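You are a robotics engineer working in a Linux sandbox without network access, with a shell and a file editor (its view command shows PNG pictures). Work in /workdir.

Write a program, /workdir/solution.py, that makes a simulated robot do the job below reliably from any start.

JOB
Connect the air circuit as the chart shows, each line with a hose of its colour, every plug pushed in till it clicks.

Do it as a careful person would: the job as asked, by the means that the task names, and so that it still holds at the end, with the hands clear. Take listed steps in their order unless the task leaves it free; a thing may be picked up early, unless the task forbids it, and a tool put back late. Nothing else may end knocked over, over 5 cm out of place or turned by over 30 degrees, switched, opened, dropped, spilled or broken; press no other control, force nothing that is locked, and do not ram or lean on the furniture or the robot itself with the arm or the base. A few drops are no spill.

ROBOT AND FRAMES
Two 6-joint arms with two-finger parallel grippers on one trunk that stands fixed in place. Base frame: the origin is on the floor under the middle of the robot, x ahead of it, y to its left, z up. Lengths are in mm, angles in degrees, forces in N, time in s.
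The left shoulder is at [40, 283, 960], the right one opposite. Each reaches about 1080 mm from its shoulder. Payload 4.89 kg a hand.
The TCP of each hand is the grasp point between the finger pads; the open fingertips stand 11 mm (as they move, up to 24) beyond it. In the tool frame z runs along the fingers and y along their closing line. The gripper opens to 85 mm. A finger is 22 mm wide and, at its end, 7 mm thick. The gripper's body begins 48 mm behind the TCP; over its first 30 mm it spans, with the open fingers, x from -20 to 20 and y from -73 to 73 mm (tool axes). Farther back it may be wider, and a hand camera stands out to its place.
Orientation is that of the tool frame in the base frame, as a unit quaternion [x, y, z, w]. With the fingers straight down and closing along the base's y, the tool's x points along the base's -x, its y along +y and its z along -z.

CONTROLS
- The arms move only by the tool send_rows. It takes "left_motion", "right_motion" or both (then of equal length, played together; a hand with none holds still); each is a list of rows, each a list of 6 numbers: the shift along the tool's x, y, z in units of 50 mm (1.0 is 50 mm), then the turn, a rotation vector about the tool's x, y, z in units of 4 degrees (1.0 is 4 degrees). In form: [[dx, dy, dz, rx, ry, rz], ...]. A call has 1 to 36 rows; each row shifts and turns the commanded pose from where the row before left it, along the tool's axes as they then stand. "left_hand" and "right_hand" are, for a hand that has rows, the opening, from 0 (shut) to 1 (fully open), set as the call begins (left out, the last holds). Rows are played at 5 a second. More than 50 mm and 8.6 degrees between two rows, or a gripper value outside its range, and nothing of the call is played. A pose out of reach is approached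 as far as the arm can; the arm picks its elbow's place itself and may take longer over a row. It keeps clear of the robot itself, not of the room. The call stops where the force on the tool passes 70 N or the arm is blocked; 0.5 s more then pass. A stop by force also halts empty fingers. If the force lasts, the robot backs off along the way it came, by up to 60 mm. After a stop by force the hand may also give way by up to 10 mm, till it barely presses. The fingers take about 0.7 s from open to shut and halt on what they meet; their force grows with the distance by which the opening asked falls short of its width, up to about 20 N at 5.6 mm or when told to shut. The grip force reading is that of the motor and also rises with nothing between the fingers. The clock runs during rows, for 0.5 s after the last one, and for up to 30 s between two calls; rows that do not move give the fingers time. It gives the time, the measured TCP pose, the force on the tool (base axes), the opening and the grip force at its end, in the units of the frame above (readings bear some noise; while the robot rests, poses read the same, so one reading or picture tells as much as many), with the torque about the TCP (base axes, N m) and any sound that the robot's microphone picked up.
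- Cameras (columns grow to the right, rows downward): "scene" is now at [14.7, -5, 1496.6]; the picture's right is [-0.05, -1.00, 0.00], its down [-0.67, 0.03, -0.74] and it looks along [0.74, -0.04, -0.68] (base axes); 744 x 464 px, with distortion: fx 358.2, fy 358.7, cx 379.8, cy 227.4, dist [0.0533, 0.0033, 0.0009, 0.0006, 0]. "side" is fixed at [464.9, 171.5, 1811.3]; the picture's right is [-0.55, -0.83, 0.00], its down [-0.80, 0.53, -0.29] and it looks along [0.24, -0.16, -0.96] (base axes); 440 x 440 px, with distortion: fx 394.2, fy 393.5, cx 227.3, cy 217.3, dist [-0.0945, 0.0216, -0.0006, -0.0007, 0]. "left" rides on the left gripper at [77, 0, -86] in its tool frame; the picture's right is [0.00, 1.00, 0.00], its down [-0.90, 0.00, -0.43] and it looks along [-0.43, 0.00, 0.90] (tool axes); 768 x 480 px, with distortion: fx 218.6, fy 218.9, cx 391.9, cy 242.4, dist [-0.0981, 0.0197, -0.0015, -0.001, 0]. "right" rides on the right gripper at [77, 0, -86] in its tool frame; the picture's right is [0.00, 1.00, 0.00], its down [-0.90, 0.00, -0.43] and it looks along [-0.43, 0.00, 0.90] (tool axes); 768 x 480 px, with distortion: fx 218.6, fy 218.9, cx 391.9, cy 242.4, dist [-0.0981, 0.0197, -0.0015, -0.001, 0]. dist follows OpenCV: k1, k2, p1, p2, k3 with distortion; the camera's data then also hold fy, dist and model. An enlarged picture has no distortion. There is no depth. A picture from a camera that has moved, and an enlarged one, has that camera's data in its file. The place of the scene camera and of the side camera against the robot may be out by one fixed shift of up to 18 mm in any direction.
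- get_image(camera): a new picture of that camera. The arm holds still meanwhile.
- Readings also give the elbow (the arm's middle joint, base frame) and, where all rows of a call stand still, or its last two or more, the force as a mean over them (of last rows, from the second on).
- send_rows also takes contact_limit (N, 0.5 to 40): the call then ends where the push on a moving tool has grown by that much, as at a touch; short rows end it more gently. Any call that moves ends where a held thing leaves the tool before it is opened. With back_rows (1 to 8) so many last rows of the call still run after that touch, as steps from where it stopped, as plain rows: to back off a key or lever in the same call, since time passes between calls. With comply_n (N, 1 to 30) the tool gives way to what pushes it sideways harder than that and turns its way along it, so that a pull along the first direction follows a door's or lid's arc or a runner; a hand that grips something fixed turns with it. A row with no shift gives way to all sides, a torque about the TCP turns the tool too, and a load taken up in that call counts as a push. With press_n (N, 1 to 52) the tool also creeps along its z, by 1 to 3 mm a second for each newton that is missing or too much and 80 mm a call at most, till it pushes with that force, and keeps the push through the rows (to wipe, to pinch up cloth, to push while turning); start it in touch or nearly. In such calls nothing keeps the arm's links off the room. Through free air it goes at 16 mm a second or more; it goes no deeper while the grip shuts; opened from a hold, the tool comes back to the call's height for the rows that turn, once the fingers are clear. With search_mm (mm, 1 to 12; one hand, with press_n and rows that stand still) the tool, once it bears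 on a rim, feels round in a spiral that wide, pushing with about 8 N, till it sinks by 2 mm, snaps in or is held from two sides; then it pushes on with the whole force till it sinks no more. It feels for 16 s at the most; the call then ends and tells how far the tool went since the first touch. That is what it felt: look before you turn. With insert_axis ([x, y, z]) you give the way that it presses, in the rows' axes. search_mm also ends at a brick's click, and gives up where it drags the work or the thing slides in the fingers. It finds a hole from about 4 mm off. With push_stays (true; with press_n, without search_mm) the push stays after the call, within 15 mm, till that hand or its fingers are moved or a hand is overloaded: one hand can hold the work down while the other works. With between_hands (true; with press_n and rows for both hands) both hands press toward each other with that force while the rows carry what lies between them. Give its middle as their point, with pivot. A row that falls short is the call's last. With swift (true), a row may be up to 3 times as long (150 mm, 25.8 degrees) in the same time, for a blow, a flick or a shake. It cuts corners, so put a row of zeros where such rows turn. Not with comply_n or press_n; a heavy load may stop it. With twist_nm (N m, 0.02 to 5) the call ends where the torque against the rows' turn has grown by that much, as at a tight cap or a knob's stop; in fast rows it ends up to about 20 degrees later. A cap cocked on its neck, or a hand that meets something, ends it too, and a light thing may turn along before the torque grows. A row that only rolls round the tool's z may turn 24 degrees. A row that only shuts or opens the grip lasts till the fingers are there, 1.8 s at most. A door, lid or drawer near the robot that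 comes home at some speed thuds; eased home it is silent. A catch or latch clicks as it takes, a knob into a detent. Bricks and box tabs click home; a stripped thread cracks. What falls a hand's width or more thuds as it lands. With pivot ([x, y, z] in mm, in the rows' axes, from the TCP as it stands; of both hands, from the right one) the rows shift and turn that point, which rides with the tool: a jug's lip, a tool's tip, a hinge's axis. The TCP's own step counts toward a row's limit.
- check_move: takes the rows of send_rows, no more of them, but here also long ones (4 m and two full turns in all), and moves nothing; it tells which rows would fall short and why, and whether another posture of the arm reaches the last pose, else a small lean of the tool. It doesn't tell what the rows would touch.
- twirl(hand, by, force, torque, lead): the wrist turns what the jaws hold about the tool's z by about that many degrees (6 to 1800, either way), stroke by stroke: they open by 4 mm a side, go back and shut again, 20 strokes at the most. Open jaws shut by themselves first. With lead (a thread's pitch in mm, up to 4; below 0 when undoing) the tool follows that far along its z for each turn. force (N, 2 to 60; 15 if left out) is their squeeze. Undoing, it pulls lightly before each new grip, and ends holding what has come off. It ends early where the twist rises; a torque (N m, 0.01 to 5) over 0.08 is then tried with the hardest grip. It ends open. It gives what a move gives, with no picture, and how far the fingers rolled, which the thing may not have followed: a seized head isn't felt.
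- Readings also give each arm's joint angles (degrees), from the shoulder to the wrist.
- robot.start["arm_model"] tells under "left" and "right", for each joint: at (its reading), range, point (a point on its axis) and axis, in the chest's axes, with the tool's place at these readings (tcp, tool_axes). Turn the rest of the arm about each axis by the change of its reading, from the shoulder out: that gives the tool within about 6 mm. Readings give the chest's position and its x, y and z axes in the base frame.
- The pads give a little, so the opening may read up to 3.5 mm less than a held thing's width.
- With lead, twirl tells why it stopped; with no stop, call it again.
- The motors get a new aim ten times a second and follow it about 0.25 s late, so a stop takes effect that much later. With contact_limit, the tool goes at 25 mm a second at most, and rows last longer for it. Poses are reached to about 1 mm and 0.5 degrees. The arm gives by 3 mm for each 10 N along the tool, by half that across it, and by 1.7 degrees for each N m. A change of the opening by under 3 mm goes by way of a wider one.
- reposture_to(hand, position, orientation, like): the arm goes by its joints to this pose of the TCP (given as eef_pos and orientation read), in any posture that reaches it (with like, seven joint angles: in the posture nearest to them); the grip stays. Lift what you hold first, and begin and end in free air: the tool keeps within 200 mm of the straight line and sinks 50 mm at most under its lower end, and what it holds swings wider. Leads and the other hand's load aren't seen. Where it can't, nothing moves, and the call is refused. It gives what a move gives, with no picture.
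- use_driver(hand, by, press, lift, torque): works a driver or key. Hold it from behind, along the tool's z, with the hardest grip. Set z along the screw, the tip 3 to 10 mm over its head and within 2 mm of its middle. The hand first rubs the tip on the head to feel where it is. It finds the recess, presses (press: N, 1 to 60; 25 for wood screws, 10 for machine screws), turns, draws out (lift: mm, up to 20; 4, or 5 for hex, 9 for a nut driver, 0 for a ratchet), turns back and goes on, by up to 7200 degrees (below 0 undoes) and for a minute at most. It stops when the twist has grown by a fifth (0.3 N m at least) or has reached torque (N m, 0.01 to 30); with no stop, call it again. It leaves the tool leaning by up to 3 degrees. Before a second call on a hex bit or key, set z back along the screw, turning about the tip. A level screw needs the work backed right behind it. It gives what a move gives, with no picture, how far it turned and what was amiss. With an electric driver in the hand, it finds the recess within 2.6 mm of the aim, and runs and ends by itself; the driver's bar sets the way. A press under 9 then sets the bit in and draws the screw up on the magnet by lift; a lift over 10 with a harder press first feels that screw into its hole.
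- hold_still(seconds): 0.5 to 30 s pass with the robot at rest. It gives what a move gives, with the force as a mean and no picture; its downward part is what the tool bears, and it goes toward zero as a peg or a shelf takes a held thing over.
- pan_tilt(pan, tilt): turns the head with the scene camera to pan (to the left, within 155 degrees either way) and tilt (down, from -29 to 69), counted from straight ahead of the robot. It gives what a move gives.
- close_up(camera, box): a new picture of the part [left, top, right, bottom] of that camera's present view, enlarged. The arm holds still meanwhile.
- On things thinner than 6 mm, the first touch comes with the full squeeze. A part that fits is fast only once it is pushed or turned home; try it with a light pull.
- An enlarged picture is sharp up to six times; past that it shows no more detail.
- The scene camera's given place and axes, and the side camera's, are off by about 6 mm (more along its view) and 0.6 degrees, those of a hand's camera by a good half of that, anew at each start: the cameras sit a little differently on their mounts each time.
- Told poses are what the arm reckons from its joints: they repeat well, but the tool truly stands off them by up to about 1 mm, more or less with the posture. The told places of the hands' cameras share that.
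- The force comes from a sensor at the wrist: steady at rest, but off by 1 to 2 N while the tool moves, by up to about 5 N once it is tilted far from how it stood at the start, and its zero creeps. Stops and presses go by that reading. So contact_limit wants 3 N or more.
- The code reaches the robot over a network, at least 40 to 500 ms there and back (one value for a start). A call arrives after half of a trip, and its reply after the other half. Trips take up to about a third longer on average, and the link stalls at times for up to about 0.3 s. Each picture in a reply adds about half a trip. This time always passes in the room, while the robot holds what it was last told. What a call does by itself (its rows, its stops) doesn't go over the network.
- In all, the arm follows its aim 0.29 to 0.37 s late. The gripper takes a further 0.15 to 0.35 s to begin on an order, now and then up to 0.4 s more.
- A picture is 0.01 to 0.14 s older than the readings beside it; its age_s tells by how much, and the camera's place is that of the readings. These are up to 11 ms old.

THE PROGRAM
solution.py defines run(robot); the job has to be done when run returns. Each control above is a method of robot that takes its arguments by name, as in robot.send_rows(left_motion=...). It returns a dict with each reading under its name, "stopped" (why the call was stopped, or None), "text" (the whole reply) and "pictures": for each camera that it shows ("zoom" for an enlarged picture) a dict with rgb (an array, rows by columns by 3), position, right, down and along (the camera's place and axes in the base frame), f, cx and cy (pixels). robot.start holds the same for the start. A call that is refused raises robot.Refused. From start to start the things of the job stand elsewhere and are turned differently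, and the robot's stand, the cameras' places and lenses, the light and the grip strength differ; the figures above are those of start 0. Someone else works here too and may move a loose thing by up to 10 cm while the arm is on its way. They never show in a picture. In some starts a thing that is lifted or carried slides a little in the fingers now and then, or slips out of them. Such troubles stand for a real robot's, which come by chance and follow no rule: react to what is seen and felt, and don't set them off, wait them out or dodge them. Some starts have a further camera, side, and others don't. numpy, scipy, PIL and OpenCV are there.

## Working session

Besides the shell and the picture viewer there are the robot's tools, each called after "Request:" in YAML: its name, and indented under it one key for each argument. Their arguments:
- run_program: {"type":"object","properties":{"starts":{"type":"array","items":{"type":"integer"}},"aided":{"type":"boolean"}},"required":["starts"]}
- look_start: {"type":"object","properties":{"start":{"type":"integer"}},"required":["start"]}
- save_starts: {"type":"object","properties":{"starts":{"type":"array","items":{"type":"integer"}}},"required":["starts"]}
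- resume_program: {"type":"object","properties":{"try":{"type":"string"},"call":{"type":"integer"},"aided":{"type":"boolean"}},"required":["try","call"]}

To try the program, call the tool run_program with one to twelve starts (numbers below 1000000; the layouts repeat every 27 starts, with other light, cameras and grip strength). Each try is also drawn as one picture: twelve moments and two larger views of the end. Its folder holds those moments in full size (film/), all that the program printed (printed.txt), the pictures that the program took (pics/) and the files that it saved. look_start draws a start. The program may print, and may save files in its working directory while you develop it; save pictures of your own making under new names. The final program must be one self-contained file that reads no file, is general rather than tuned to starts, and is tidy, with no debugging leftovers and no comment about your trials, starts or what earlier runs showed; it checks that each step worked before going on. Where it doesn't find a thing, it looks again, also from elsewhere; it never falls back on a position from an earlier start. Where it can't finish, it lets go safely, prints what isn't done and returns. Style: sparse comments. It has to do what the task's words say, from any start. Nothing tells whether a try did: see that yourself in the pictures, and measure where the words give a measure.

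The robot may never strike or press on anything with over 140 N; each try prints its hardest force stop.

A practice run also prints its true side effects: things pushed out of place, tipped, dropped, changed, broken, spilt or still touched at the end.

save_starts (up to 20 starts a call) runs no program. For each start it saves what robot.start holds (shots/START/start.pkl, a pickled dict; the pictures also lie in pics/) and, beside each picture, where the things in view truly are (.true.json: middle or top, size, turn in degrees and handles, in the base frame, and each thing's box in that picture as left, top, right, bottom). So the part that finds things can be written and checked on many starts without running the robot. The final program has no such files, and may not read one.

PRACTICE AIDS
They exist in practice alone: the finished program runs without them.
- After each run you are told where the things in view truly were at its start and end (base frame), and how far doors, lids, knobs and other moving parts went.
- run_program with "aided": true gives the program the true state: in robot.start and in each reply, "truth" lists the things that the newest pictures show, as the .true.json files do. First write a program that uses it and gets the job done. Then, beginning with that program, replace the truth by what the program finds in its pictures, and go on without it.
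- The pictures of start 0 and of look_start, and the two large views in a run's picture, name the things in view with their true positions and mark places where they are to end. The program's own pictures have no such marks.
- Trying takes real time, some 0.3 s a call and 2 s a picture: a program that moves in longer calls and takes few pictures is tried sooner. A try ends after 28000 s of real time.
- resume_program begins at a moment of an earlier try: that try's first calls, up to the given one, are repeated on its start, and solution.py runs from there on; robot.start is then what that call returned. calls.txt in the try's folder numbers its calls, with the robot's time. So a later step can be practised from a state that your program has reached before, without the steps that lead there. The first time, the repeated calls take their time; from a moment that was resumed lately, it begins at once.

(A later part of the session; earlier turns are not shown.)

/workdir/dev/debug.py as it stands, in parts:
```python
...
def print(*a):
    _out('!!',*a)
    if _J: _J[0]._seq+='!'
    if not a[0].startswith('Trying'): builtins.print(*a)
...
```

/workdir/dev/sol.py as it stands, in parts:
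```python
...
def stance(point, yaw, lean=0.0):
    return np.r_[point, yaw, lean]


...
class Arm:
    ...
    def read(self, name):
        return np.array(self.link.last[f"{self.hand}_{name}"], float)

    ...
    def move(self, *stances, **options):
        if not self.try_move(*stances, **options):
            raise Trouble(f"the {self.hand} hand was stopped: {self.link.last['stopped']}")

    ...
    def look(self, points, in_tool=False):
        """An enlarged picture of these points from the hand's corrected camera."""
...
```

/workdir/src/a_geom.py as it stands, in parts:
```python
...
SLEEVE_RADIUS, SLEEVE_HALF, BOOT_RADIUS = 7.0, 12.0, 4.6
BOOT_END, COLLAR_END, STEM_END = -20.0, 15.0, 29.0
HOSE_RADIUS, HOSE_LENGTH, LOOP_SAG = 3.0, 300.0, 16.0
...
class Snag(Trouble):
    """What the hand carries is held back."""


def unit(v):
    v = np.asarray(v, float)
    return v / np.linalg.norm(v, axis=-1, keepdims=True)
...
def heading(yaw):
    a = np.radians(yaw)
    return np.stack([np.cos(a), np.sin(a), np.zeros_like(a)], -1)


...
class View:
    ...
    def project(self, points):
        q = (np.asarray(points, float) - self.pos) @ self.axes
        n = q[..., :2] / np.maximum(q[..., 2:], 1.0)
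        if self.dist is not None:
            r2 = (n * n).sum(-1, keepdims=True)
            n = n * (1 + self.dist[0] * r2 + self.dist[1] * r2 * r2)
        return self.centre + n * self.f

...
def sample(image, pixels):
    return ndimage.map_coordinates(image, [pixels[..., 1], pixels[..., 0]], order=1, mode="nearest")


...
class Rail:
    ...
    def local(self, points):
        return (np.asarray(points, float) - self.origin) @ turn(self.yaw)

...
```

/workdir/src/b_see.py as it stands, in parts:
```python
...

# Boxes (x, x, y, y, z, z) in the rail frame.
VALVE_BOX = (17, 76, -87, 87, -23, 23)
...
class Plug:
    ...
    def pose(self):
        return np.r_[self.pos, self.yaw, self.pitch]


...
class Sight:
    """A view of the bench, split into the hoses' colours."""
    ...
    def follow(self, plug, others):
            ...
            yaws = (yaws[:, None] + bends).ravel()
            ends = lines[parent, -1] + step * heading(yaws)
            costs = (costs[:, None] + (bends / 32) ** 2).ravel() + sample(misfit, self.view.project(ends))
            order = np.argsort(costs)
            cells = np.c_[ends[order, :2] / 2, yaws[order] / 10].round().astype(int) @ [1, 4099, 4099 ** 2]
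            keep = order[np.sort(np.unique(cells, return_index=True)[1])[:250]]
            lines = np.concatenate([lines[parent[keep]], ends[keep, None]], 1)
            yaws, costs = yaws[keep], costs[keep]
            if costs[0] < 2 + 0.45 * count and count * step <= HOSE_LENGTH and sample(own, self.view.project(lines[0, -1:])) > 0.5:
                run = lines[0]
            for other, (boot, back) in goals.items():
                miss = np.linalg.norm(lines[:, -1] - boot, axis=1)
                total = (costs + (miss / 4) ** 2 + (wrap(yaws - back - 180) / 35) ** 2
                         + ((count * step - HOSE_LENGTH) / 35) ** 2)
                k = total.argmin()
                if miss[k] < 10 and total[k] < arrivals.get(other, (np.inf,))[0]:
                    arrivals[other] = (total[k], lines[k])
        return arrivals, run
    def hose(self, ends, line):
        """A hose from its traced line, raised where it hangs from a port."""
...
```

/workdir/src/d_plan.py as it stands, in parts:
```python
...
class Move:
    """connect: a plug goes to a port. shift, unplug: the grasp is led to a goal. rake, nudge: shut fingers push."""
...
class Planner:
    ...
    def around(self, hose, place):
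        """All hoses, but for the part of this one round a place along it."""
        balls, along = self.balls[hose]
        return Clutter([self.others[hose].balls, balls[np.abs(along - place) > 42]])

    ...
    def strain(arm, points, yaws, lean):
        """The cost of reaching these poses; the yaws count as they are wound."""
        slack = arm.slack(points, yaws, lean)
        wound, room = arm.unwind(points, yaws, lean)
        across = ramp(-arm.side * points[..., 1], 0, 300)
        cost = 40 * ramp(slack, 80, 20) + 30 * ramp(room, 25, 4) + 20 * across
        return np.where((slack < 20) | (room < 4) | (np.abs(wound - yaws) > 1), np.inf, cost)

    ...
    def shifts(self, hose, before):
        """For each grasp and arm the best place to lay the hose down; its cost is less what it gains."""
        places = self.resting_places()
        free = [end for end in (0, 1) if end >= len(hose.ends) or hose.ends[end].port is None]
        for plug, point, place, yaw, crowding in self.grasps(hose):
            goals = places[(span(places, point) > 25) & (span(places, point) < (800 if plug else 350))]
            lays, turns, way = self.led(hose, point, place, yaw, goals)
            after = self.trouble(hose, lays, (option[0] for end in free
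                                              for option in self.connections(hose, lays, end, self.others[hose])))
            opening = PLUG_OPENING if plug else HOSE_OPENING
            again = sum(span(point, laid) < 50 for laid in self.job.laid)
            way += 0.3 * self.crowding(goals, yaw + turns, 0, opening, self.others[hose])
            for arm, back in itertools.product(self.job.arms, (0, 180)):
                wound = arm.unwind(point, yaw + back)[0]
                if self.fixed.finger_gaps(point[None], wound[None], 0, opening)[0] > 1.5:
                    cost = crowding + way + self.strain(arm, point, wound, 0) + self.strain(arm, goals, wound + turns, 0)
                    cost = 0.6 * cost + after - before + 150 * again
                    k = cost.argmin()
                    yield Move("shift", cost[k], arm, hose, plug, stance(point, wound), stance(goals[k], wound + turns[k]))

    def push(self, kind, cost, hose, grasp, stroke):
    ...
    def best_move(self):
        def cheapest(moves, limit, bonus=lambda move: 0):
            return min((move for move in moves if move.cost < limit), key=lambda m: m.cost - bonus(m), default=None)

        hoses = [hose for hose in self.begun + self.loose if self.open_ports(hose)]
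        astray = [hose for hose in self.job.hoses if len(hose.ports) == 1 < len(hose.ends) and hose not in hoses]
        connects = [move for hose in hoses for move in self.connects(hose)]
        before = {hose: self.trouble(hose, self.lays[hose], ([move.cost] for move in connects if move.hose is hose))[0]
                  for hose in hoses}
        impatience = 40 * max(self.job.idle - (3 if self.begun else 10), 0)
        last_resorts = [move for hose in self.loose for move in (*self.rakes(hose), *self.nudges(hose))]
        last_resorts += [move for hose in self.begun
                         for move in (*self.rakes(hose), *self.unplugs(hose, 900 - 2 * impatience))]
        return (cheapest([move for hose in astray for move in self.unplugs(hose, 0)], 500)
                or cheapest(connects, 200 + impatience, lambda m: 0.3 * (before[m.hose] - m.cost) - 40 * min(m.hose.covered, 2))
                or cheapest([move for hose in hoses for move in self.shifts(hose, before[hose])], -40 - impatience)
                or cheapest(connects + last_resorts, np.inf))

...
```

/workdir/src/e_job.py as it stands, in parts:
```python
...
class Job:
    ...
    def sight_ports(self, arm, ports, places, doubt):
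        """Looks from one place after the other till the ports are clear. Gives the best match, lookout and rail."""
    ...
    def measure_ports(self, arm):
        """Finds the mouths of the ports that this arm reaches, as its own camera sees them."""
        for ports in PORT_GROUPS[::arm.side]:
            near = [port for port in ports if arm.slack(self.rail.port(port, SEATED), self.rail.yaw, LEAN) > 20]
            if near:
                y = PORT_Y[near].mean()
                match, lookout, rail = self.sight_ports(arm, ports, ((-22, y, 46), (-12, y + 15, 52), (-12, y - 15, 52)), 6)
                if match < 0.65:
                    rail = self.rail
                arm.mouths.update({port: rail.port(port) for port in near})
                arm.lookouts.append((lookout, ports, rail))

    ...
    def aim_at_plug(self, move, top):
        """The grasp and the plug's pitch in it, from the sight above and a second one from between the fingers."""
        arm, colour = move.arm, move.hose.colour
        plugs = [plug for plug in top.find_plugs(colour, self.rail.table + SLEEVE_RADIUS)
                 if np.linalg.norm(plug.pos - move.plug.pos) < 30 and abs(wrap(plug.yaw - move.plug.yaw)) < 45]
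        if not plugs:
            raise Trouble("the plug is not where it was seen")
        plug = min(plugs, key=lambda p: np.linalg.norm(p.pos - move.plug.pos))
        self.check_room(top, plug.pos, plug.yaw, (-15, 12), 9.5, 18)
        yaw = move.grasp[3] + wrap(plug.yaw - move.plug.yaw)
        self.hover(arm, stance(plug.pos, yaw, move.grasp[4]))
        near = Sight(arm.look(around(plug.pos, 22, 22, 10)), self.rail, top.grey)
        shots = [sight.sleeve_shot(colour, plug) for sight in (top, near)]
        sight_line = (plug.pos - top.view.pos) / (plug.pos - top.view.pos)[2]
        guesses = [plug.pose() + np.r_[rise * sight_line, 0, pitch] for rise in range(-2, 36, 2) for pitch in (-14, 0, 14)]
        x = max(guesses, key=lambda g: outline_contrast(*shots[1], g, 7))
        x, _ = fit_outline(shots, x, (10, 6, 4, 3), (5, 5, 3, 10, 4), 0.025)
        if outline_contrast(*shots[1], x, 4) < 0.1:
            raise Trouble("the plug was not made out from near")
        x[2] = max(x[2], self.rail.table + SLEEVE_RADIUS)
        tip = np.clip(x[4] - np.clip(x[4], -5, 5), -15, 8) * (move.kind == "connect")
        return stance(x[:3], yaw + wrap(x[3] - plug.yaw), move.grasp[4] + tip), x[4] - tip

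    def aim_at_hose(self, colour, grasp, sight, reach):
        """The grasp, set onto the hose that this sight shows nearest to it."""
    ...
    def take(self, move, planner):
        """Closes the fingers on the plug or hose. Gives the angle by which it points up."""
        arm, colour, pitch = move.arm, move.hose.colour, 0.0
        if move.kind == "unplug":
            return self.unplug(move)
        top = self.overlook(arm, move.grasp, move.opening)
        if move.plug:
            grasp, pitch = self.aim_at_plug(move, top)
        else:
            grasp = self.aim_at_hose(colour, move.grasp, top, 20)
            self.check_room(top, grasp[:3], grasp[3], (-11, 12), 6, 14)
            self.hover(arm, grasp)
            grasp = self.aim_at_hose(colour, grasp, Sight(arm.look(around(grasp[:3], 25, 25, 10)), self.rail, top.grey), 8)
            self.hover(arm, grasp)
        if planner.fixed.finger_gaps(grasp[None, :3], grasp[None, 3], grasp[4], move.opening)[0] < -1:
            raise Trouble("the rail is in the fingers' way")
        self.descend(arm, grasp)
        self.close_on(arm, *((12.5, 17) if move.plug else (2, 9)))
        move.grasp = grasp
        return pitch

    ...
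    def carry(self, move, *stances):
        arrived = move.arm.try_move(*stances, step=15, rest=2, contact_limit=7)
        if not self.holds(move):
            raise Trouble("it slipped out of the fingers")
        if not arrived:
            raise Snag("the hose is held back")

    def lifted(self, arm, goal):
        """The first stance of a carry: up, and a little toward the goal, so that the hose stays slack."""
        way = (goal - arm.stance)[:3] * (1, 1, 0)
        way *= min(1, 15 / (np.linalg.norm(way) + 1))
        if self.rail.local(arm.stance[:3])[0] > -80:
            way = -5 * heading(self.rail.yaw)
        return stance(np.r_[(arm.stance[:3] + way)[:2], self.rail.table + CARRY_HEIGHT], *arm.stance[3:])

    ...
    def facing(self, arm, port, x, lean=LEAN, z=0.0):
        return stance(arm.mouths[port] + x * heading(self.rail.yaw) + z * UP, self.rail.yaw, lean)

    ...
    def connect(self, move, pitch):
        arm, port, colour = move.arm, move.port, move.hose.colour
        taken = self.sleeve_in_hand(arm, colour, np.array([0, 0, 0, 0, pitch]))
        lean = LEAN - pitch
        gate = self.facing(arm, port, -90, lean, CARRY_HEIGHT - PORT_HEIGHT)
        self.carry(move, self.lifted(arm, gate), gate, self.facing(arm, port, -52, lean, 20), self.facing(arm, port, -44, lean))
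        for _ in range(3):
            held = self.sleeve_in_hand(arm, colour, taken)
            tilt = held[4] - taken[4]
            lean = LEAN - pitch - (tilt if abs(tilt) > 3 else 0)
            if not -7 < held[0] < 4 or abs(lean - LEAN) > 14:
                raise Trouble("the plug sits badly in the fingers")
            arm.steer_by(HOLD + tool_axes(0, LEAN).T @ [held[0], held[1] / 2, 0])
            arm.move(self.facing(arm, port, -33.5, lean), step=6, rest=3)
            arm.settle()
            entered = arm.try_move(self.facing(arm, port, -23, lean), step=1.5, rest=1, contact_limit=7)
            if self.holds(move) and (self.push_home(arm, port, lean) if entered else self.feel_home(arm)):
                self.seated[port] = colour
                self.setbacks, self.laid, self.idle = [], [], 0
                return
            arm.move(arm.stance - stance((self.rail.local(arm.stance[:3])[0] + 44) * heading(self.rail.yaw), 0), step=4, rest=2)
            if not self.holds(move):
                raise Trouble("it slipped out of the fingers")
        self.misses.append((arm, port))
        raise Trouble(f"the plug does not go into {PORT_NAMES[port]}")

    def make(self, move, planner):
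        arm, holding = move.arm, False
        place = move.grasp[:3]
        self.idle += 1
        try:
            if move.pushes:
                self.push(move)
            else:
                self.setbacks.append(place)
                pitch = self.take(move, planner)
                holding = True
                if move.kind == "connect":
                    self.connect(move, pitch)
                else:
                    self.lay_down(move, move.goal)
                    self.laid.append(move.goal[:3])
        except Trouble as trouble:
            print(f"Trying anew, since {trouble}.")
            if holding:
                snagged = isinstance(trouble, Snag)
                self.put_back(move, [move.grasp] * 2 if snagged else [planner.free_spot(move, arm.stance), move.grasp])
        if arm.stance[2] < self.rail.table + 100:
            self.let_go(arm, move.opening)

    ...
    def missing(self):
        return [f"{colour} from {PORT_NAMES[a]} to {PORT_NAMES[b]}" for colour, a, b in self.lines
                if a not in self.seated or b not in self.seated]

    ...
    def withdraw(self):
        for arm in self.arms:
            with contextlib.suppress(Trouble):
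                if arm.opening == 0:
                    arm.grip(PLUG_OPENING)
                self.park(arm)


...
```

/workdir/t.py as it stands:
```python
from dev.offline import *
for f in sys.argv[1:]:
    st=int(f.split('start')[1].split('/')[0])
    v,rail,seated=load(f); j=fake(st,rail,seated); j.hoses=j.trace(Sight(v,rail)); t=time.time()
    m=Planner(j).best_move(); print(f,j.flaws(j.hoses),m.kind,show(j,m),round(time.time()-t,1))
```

View /workdir/v/a.png

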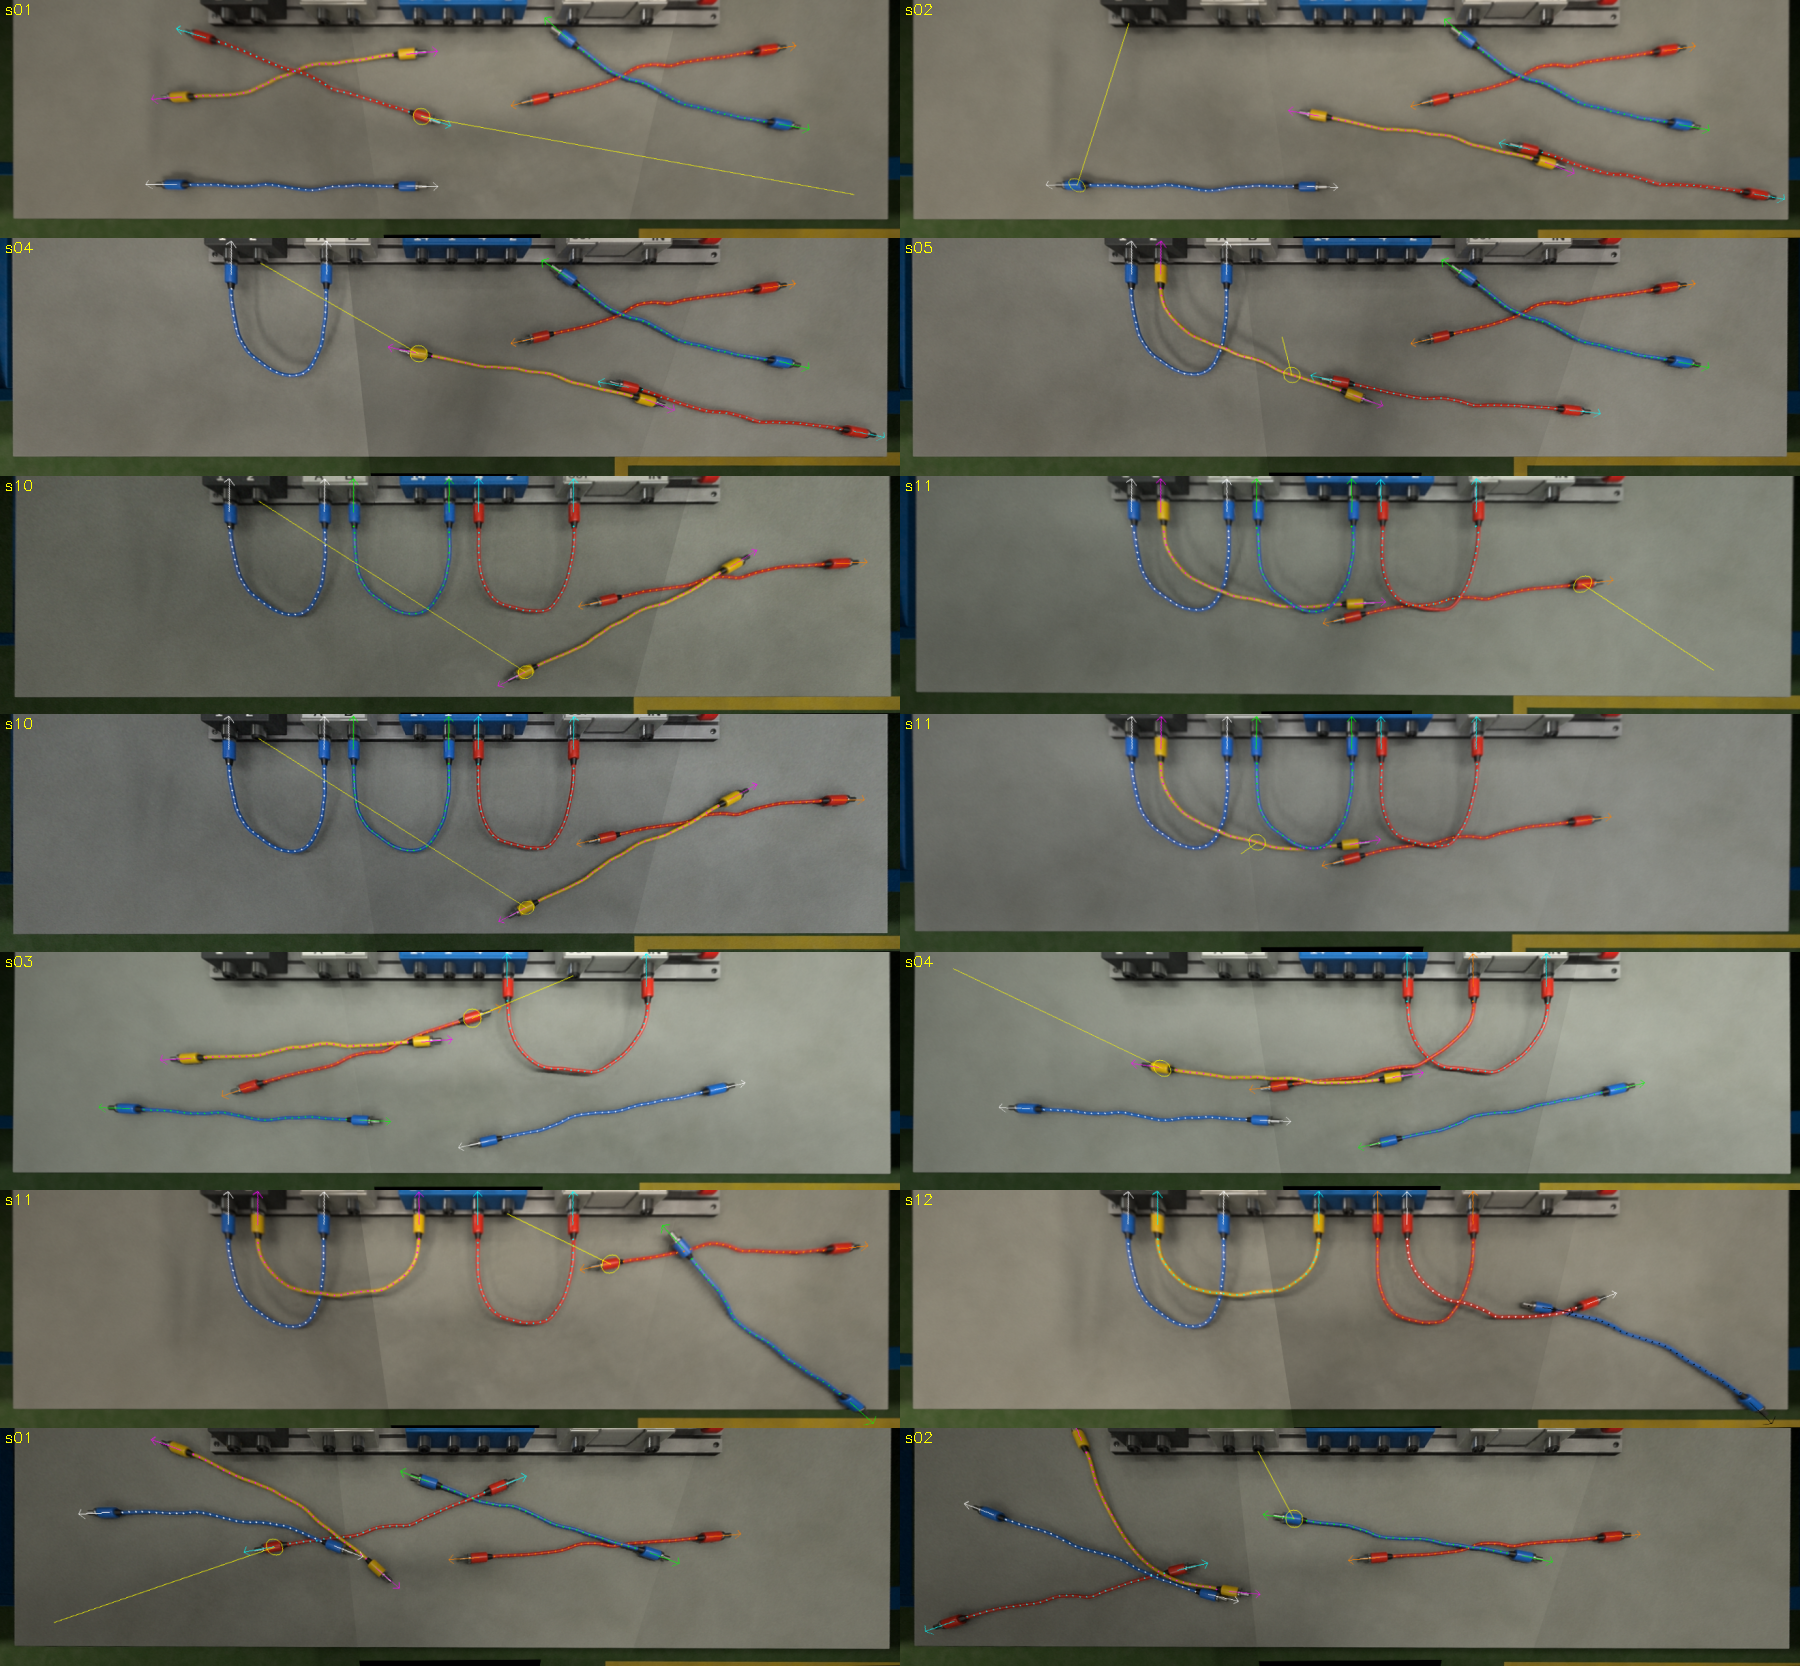

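```bash
cd /workdir && grep -h '^!!' runs/01[0-6]_*/log.txt | sort | uniq -c; grep -H -o "heard: [a-z, ]*" runs/01[2-6]_*/log.txt | grep -v "heard: snap$" | sort | uniq -c; python3 - <<'E'
import glob,re
import numpy as np
D=[]
for f in sorted(glob.glob('runs/01[3-6]_*/log.txt')):
    first=None
    for l in open(f):
        if 'MOVE' in l: first=None
        m=re.search(r'in hand \[(.*?)\] w (\S+)',l)
        if m:
            x=np.array(m[1].split(),float)
            if first is None: first=x
            else:
                D.append(x-first)
                if abs(x[0]-first[0])>1.2 or abs(x[4]-first[4])>2.5: print(f,l.strip(),first)
D=np.array(D); print(len(D),D.std(0).round(2),np.abs(D).max(0))
E
cat runs/016_start94818/printed.txt
```

```text
      4 !! Not done: blue from MANIFOLD B to CONTROL 1.
      1 !! Not done: blue from START 1 to MANIFOLD A.
      2 !! Not done: red from CONTROL 2 to CYLINDER IN.
      1 !! Not done: red from CONTROL 4 to CYLINDER OUT.
      1 !! Not done: yellow from START 2 to CONTROL 14.
      1 !! Stopped, since no hose can be taken.
      1 !! Stopped, since not all ports were found within reach.
     90 !! Trying anew, since another hose is in the fingers' way.
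      1 !! Trying anew, since it slipped out of the fingers.
      1 !! Trying anew, since the fingers came down on something.
      1 !! Trying anew, since the fingers closed on 0.0 mm.
      2 !! Trying anew, since the hose is held back.
     26 !! Trying anew, since the hose is not where it was seen.
      4 !! Trying anew, since the plug is not where it was seen.
      2 !! Trying anew, since the plug sits badly in the fingers.
      1 !! Trying anew, since the right hand does not reach its place.
      2 !! another hose is in the fingers' way
      1 runs/012_start9/log.txt:heard: thud
      1 runs/014_start12/log.txt:heard: pop
      1 runs/015_start8110/log.txt:heard: thud
runs/015_start7029/log.txt [680]   in hand [0.4 0.1 0.  0.7 6. ] w 14.8 F [-0.6  0.5  0.7] [-2.1 -0.1  0.   0.1  0. ]
runs/016_start221302/log.txt [209]   in hand [-0.1  0.   0.   0.2  5. ] w 14.4 F [-0.6 -0.1  0.9] [ 0.7 -0.1  0.   0.1  1.8]
runs/016_start44217/log.txt [971]   in hand [-0.5  0.  -0.   0.4  0.9] w 14.5 F [-0.3 -0.1 -0.1] [-2.  -0.  -0.   0.2  0.5]
313 [0.3  0.14 0.   0.48 0.49] [2.5 0.4 0.  2.1 6. ]
```

```bash
cd /workdir && cp -r src old/src_v16 && cat build.sh && awk 'length>120{print FILENAME":"FNR": "length}' src/*.py; python3 - <<'E'
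import ast,re,collections
src=''.join(open(f'/workdir/src/{n}.py').read() for n in 'a_geom b_see c_arm d_plan e_job'.split())
words=collections.Counter(re.findall(r'[A-Za-z_]\w*',src))
t=ast.parse(src)
for n in ast.walk(t):
    if isinstance(n,(ast.FunctionDef,ast.ClassDef)) and words[n.name]<2: print('unused def',n.name)
    if isinstance(n,ast.Name) and isinstance(n.ctx,ast.Store) and words[n.id]<2: print('unused name',n.id)
    if isinstance(n,ast.Attribute) and isinstance(n.ctx,ast.Store) and words[n.attr]<2: print('unused attr',n.attr)
    if isinstance(n,ast.FunctionDef):
        loads={x.id for x in ast.walk(n) if isinstance(x,ast.Name) and isinstance(x.ctx,ast.Load)}
        for a in n.args.args:
            if a.arg not in loads and a.arg!='self': print('unused arg',n.name,a.arg)
        for x in ast.walk(n):
            if isinstance(x,ast.Name) and isinstance(x.ctx,ast.Store) and x.id not in loads and x.id!='_': print('unused local',n.name,x.id)
E
```

```text
#!/bin/bash
cd /workdir
cat src/a_geom.py src/b_see.py src/c_arm.py src/d_plan.py src/e_job.py > solution.py
if [ "$1" != final ]; then cat dev/debug.py >> solution.py; fi
python3 -c "import solution" && wc -l solution.py
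src/b_see.py:235: 131
src/d_plan.py:363: 121
src/d_plan.py:366: 123
src/d_plan.py:421: 128
src/e_job.py:129: 124
src/e_job.py:239: 123
src/e_job.py:278: 123
src/e_job.py:403: 128
src/e_job.py:418: 128
unused name STEM_END
```

```bash
cd /workdir && python3 - <<'E'
import re
def rep(f,a,b):
    s=open(f).read(); assert s.count(a)==1,(f,a,s.count(a)); open(f,'w').write(s.replace(a,b))
A,B,D,E='src/a_geom.py','src/b_see.py','src/d_plan.py','src/e_job.py'
rep(A,"BOOT_END, COLLAR_END, STEM_END = -20.0, 15.0, 29.0","BOOT_END, COLLAR_END = -20.0, 15.0")
rep(A,'''    """What the hand carries is held back."""
''','''    """What the hand carries is held back."""


MISHAPS = (Trouble, ValueError)  # a fit to a poor picture raises ValueError
''')
rep(B,"""            if costs[0] < 2 + 0.45 * count and count * step <= HOSE_LENGTH and sample(own, self.view.project(lines[0, -1:])) > 0.5:
""","""            on_hose = sample(own, self.view.project(lines[0, -1:])) > 0.5
            if on_hose and costs[0] < 2 + 0.45 * count and count * step <= HOSE_LENGTH:
""")
rep(B,"# Boxes (x, x, y, y, z, z) in the rail frame.","# Extents (x, x, y, y, z, z) in the rail frame.")
rep(D,"""                    cost = crowding + way + self.strain(arm, point, wound, 0) + self.strain(arm, goals, wound + turns, 0)
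                    cost = 0.6 * cost + after - before + 150 * again
                    k = cost.argmin()
                    yield Move("shift", cost[k], arm, hose, plug, stance(point, wound), stance(goals[k], wound + turns[k]))
""","""                    strain = self.strain(arm, point, wound, 0) + self.strain(arm, goals, wound + turns, 0)
                    cost = 0.6 * (crowding + way + strain) + after - before + 150 * again
                    k = cost.argmin()
                    goal = stance(goals[k], wound + turns[k])
                    yield Move("shift", cost[k], arm, hose, plug, stance(point, wound), goal)
""")
rep(D,"""            return min((move for move in moves if move.cost < limit), key=lambda m: m.cost - bonus(m), default=None)

""","""            return min((move for move in moves if move.cost < limit), key=lambda m: m.cost - bonus(m), default=None)

        def relief(move):
            return 0.3 * (before[move.hose] - move.cost) - 40 * min(move.hose.covered, 2)

""")
rep(D,"cheapest(connects, 200 + impatience, lambda m: 0.3 * (before[m.hose] - m.cost) - 40 * min(m.hose.covered, 2))","cheapest(connects, 200 + impatience, relief)")
rep(E,"""                match, lookout, rail = self.sight_ports(arm, ports, ((-22, y, 46), (-12, y + 15, 52), (-12, y - 15, 52)), 6)
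""","""                places = (-22, y, 46), (-12, y + 15, 52), (-12, y - 15, 52)
                match, lookout, rail = self.sight_ports(arm, ports, places, 6)
""")
rep(E,"""        guesses = [plug.pose() + np.r_[rise * sight_line, 0, pitch] for rise in range(-2, 36, 2) for pitch in (-14, 0, 14)]
""","""        guesses = [plug.pose() + np.r_[rise * sight_line, 0, pitch]
                   for rise in range(-2, 36, 2) for pitch in (-14, 0, 14)]
""")
rep(E,"""            grasp = self.aim_at_hose(colour, grasp, Sight(arm.look(around(grasp[:3], 25, 25, 10)), self.rail, top.grey), 8)
""","""            near = Sight(arm.look(around(grasp[:3], 25, 25, 10)), self.rail, top.grey)
            grasp = self.aim_at_hose(colour, grasp, near, 8)
""")
rep(E,"""        self.carry(move, self.lifted(arm, gate), gate, self.facing(arm, port, -52, lean, 20), self.facing(arm, port, -44, lean))
""","""        self.carry(move, self.lifted(arm, gate), gate,
                   self.facing(arm, port, -52, lean, 20), self.facing(arm, port, -44, lean))
""")
rep(E,"""            arm.move(arm.stance - stance((self.rail.local(arm.stance[:3])[0] + 44) * heading(self.rail.yaw), 0), step=4, rest=2)
""","""            back = (self.rail.local(arm.stance[:3])[0] + 44) * heading(self.rail.yaw)
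            arm.move(arm.stance - stance(back, 0), step=4, rest=2)
""")
rep(E,"""        except Trouble as trouble:
            print(f"Trying anew, since {trouble}.")
            if holding:""","""        except MISHAPS as trouble:
            print(f"Trying anew, since {trouble}.")
            if holding:""")
rep(E,"""            except Trouble as trouble:
                print(f"Trying anew, since {trouble}.")
                self.idle += 5""","""            except MISHAPS as trouble:
                print(f"Trying anew, since {trouble}.")
                self.idle += 5""")
rep(E,"""    except Trouble as trouble:
        print(f"Stopped, since {trouble}.")
    job.withdraw()
    for line in job.missing():
""","""    except MISHAPS as trouble:
        print(f"Stopped, since {trouble}.")
    job.withdraw()
    for line in job.missing() if job.lines else ["the whole circuit"]:
""")
E
./build.sh && awk 'length>120{print FILENAME":"FNR": "length}' src/*.py; python3 t.py runs/016_start221302/s10.pkl runs/016_start221302/s11.pkl runs/016_start94818/s10.pkl; python3 - <<'E'
import collections
tried=[0,1,2,3,4,5,6,9,10,11,12,14,15,16,18,20,21,23,24,25,26,1000,2027,3000,4055,5002,6002,7029,8110,9002,10813,12164,13517,18914,44217,69517,94818,120118,145418,170718,196019,221302,246591,271902]
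import glob
c=collections.Counter(int(d.split('start')[1])%27 for d in glob.glob('/workdir/runs/01[4-6]_*'))
print({k:c[k] for k in range(27)})
E
```

```text
1838 solution.py
runs/016_start221302/s10.pkl 0 shift ('left', 'blue', 'plug', array([-193.7,  -70.6,  -31. ]), array([118.2,   0. ]), (array([-235.,  330.,  -31.]), array([101.,   0.])), -549.0) 0.4
runs/016_start221302/s11.pkl 1 shift ('right', 'red', 'hose', array([ -81.2, -103. ,  -33. ]), array([106.8,   0. ]), (array([-175., -270.,  -31.]), array([104.9,   0. ])), -1090.0) 0.5
runs/016_start94818/s10.pkl 0 connect ('left', 'red', 'plug', array([-239.4,  193.6,  -31. ]), array([-117.,   15.]), 8, 197.0) 0.0
{0: 2, 1: 1, 2: 1, 3: 1, 4: 1, 5: 1, 6: 1, 7: 1, 8: 1, 9: 1, 10: 2, 11: 1, 12: 2, 13: 1, 14: 3, 15: 1, 16: 1, 17: 1, 18: 1, 19: 1, 20: 1, 21: 1, 22: 1, 23: 1, 24: 1, 25: 1, 26: 1}
```

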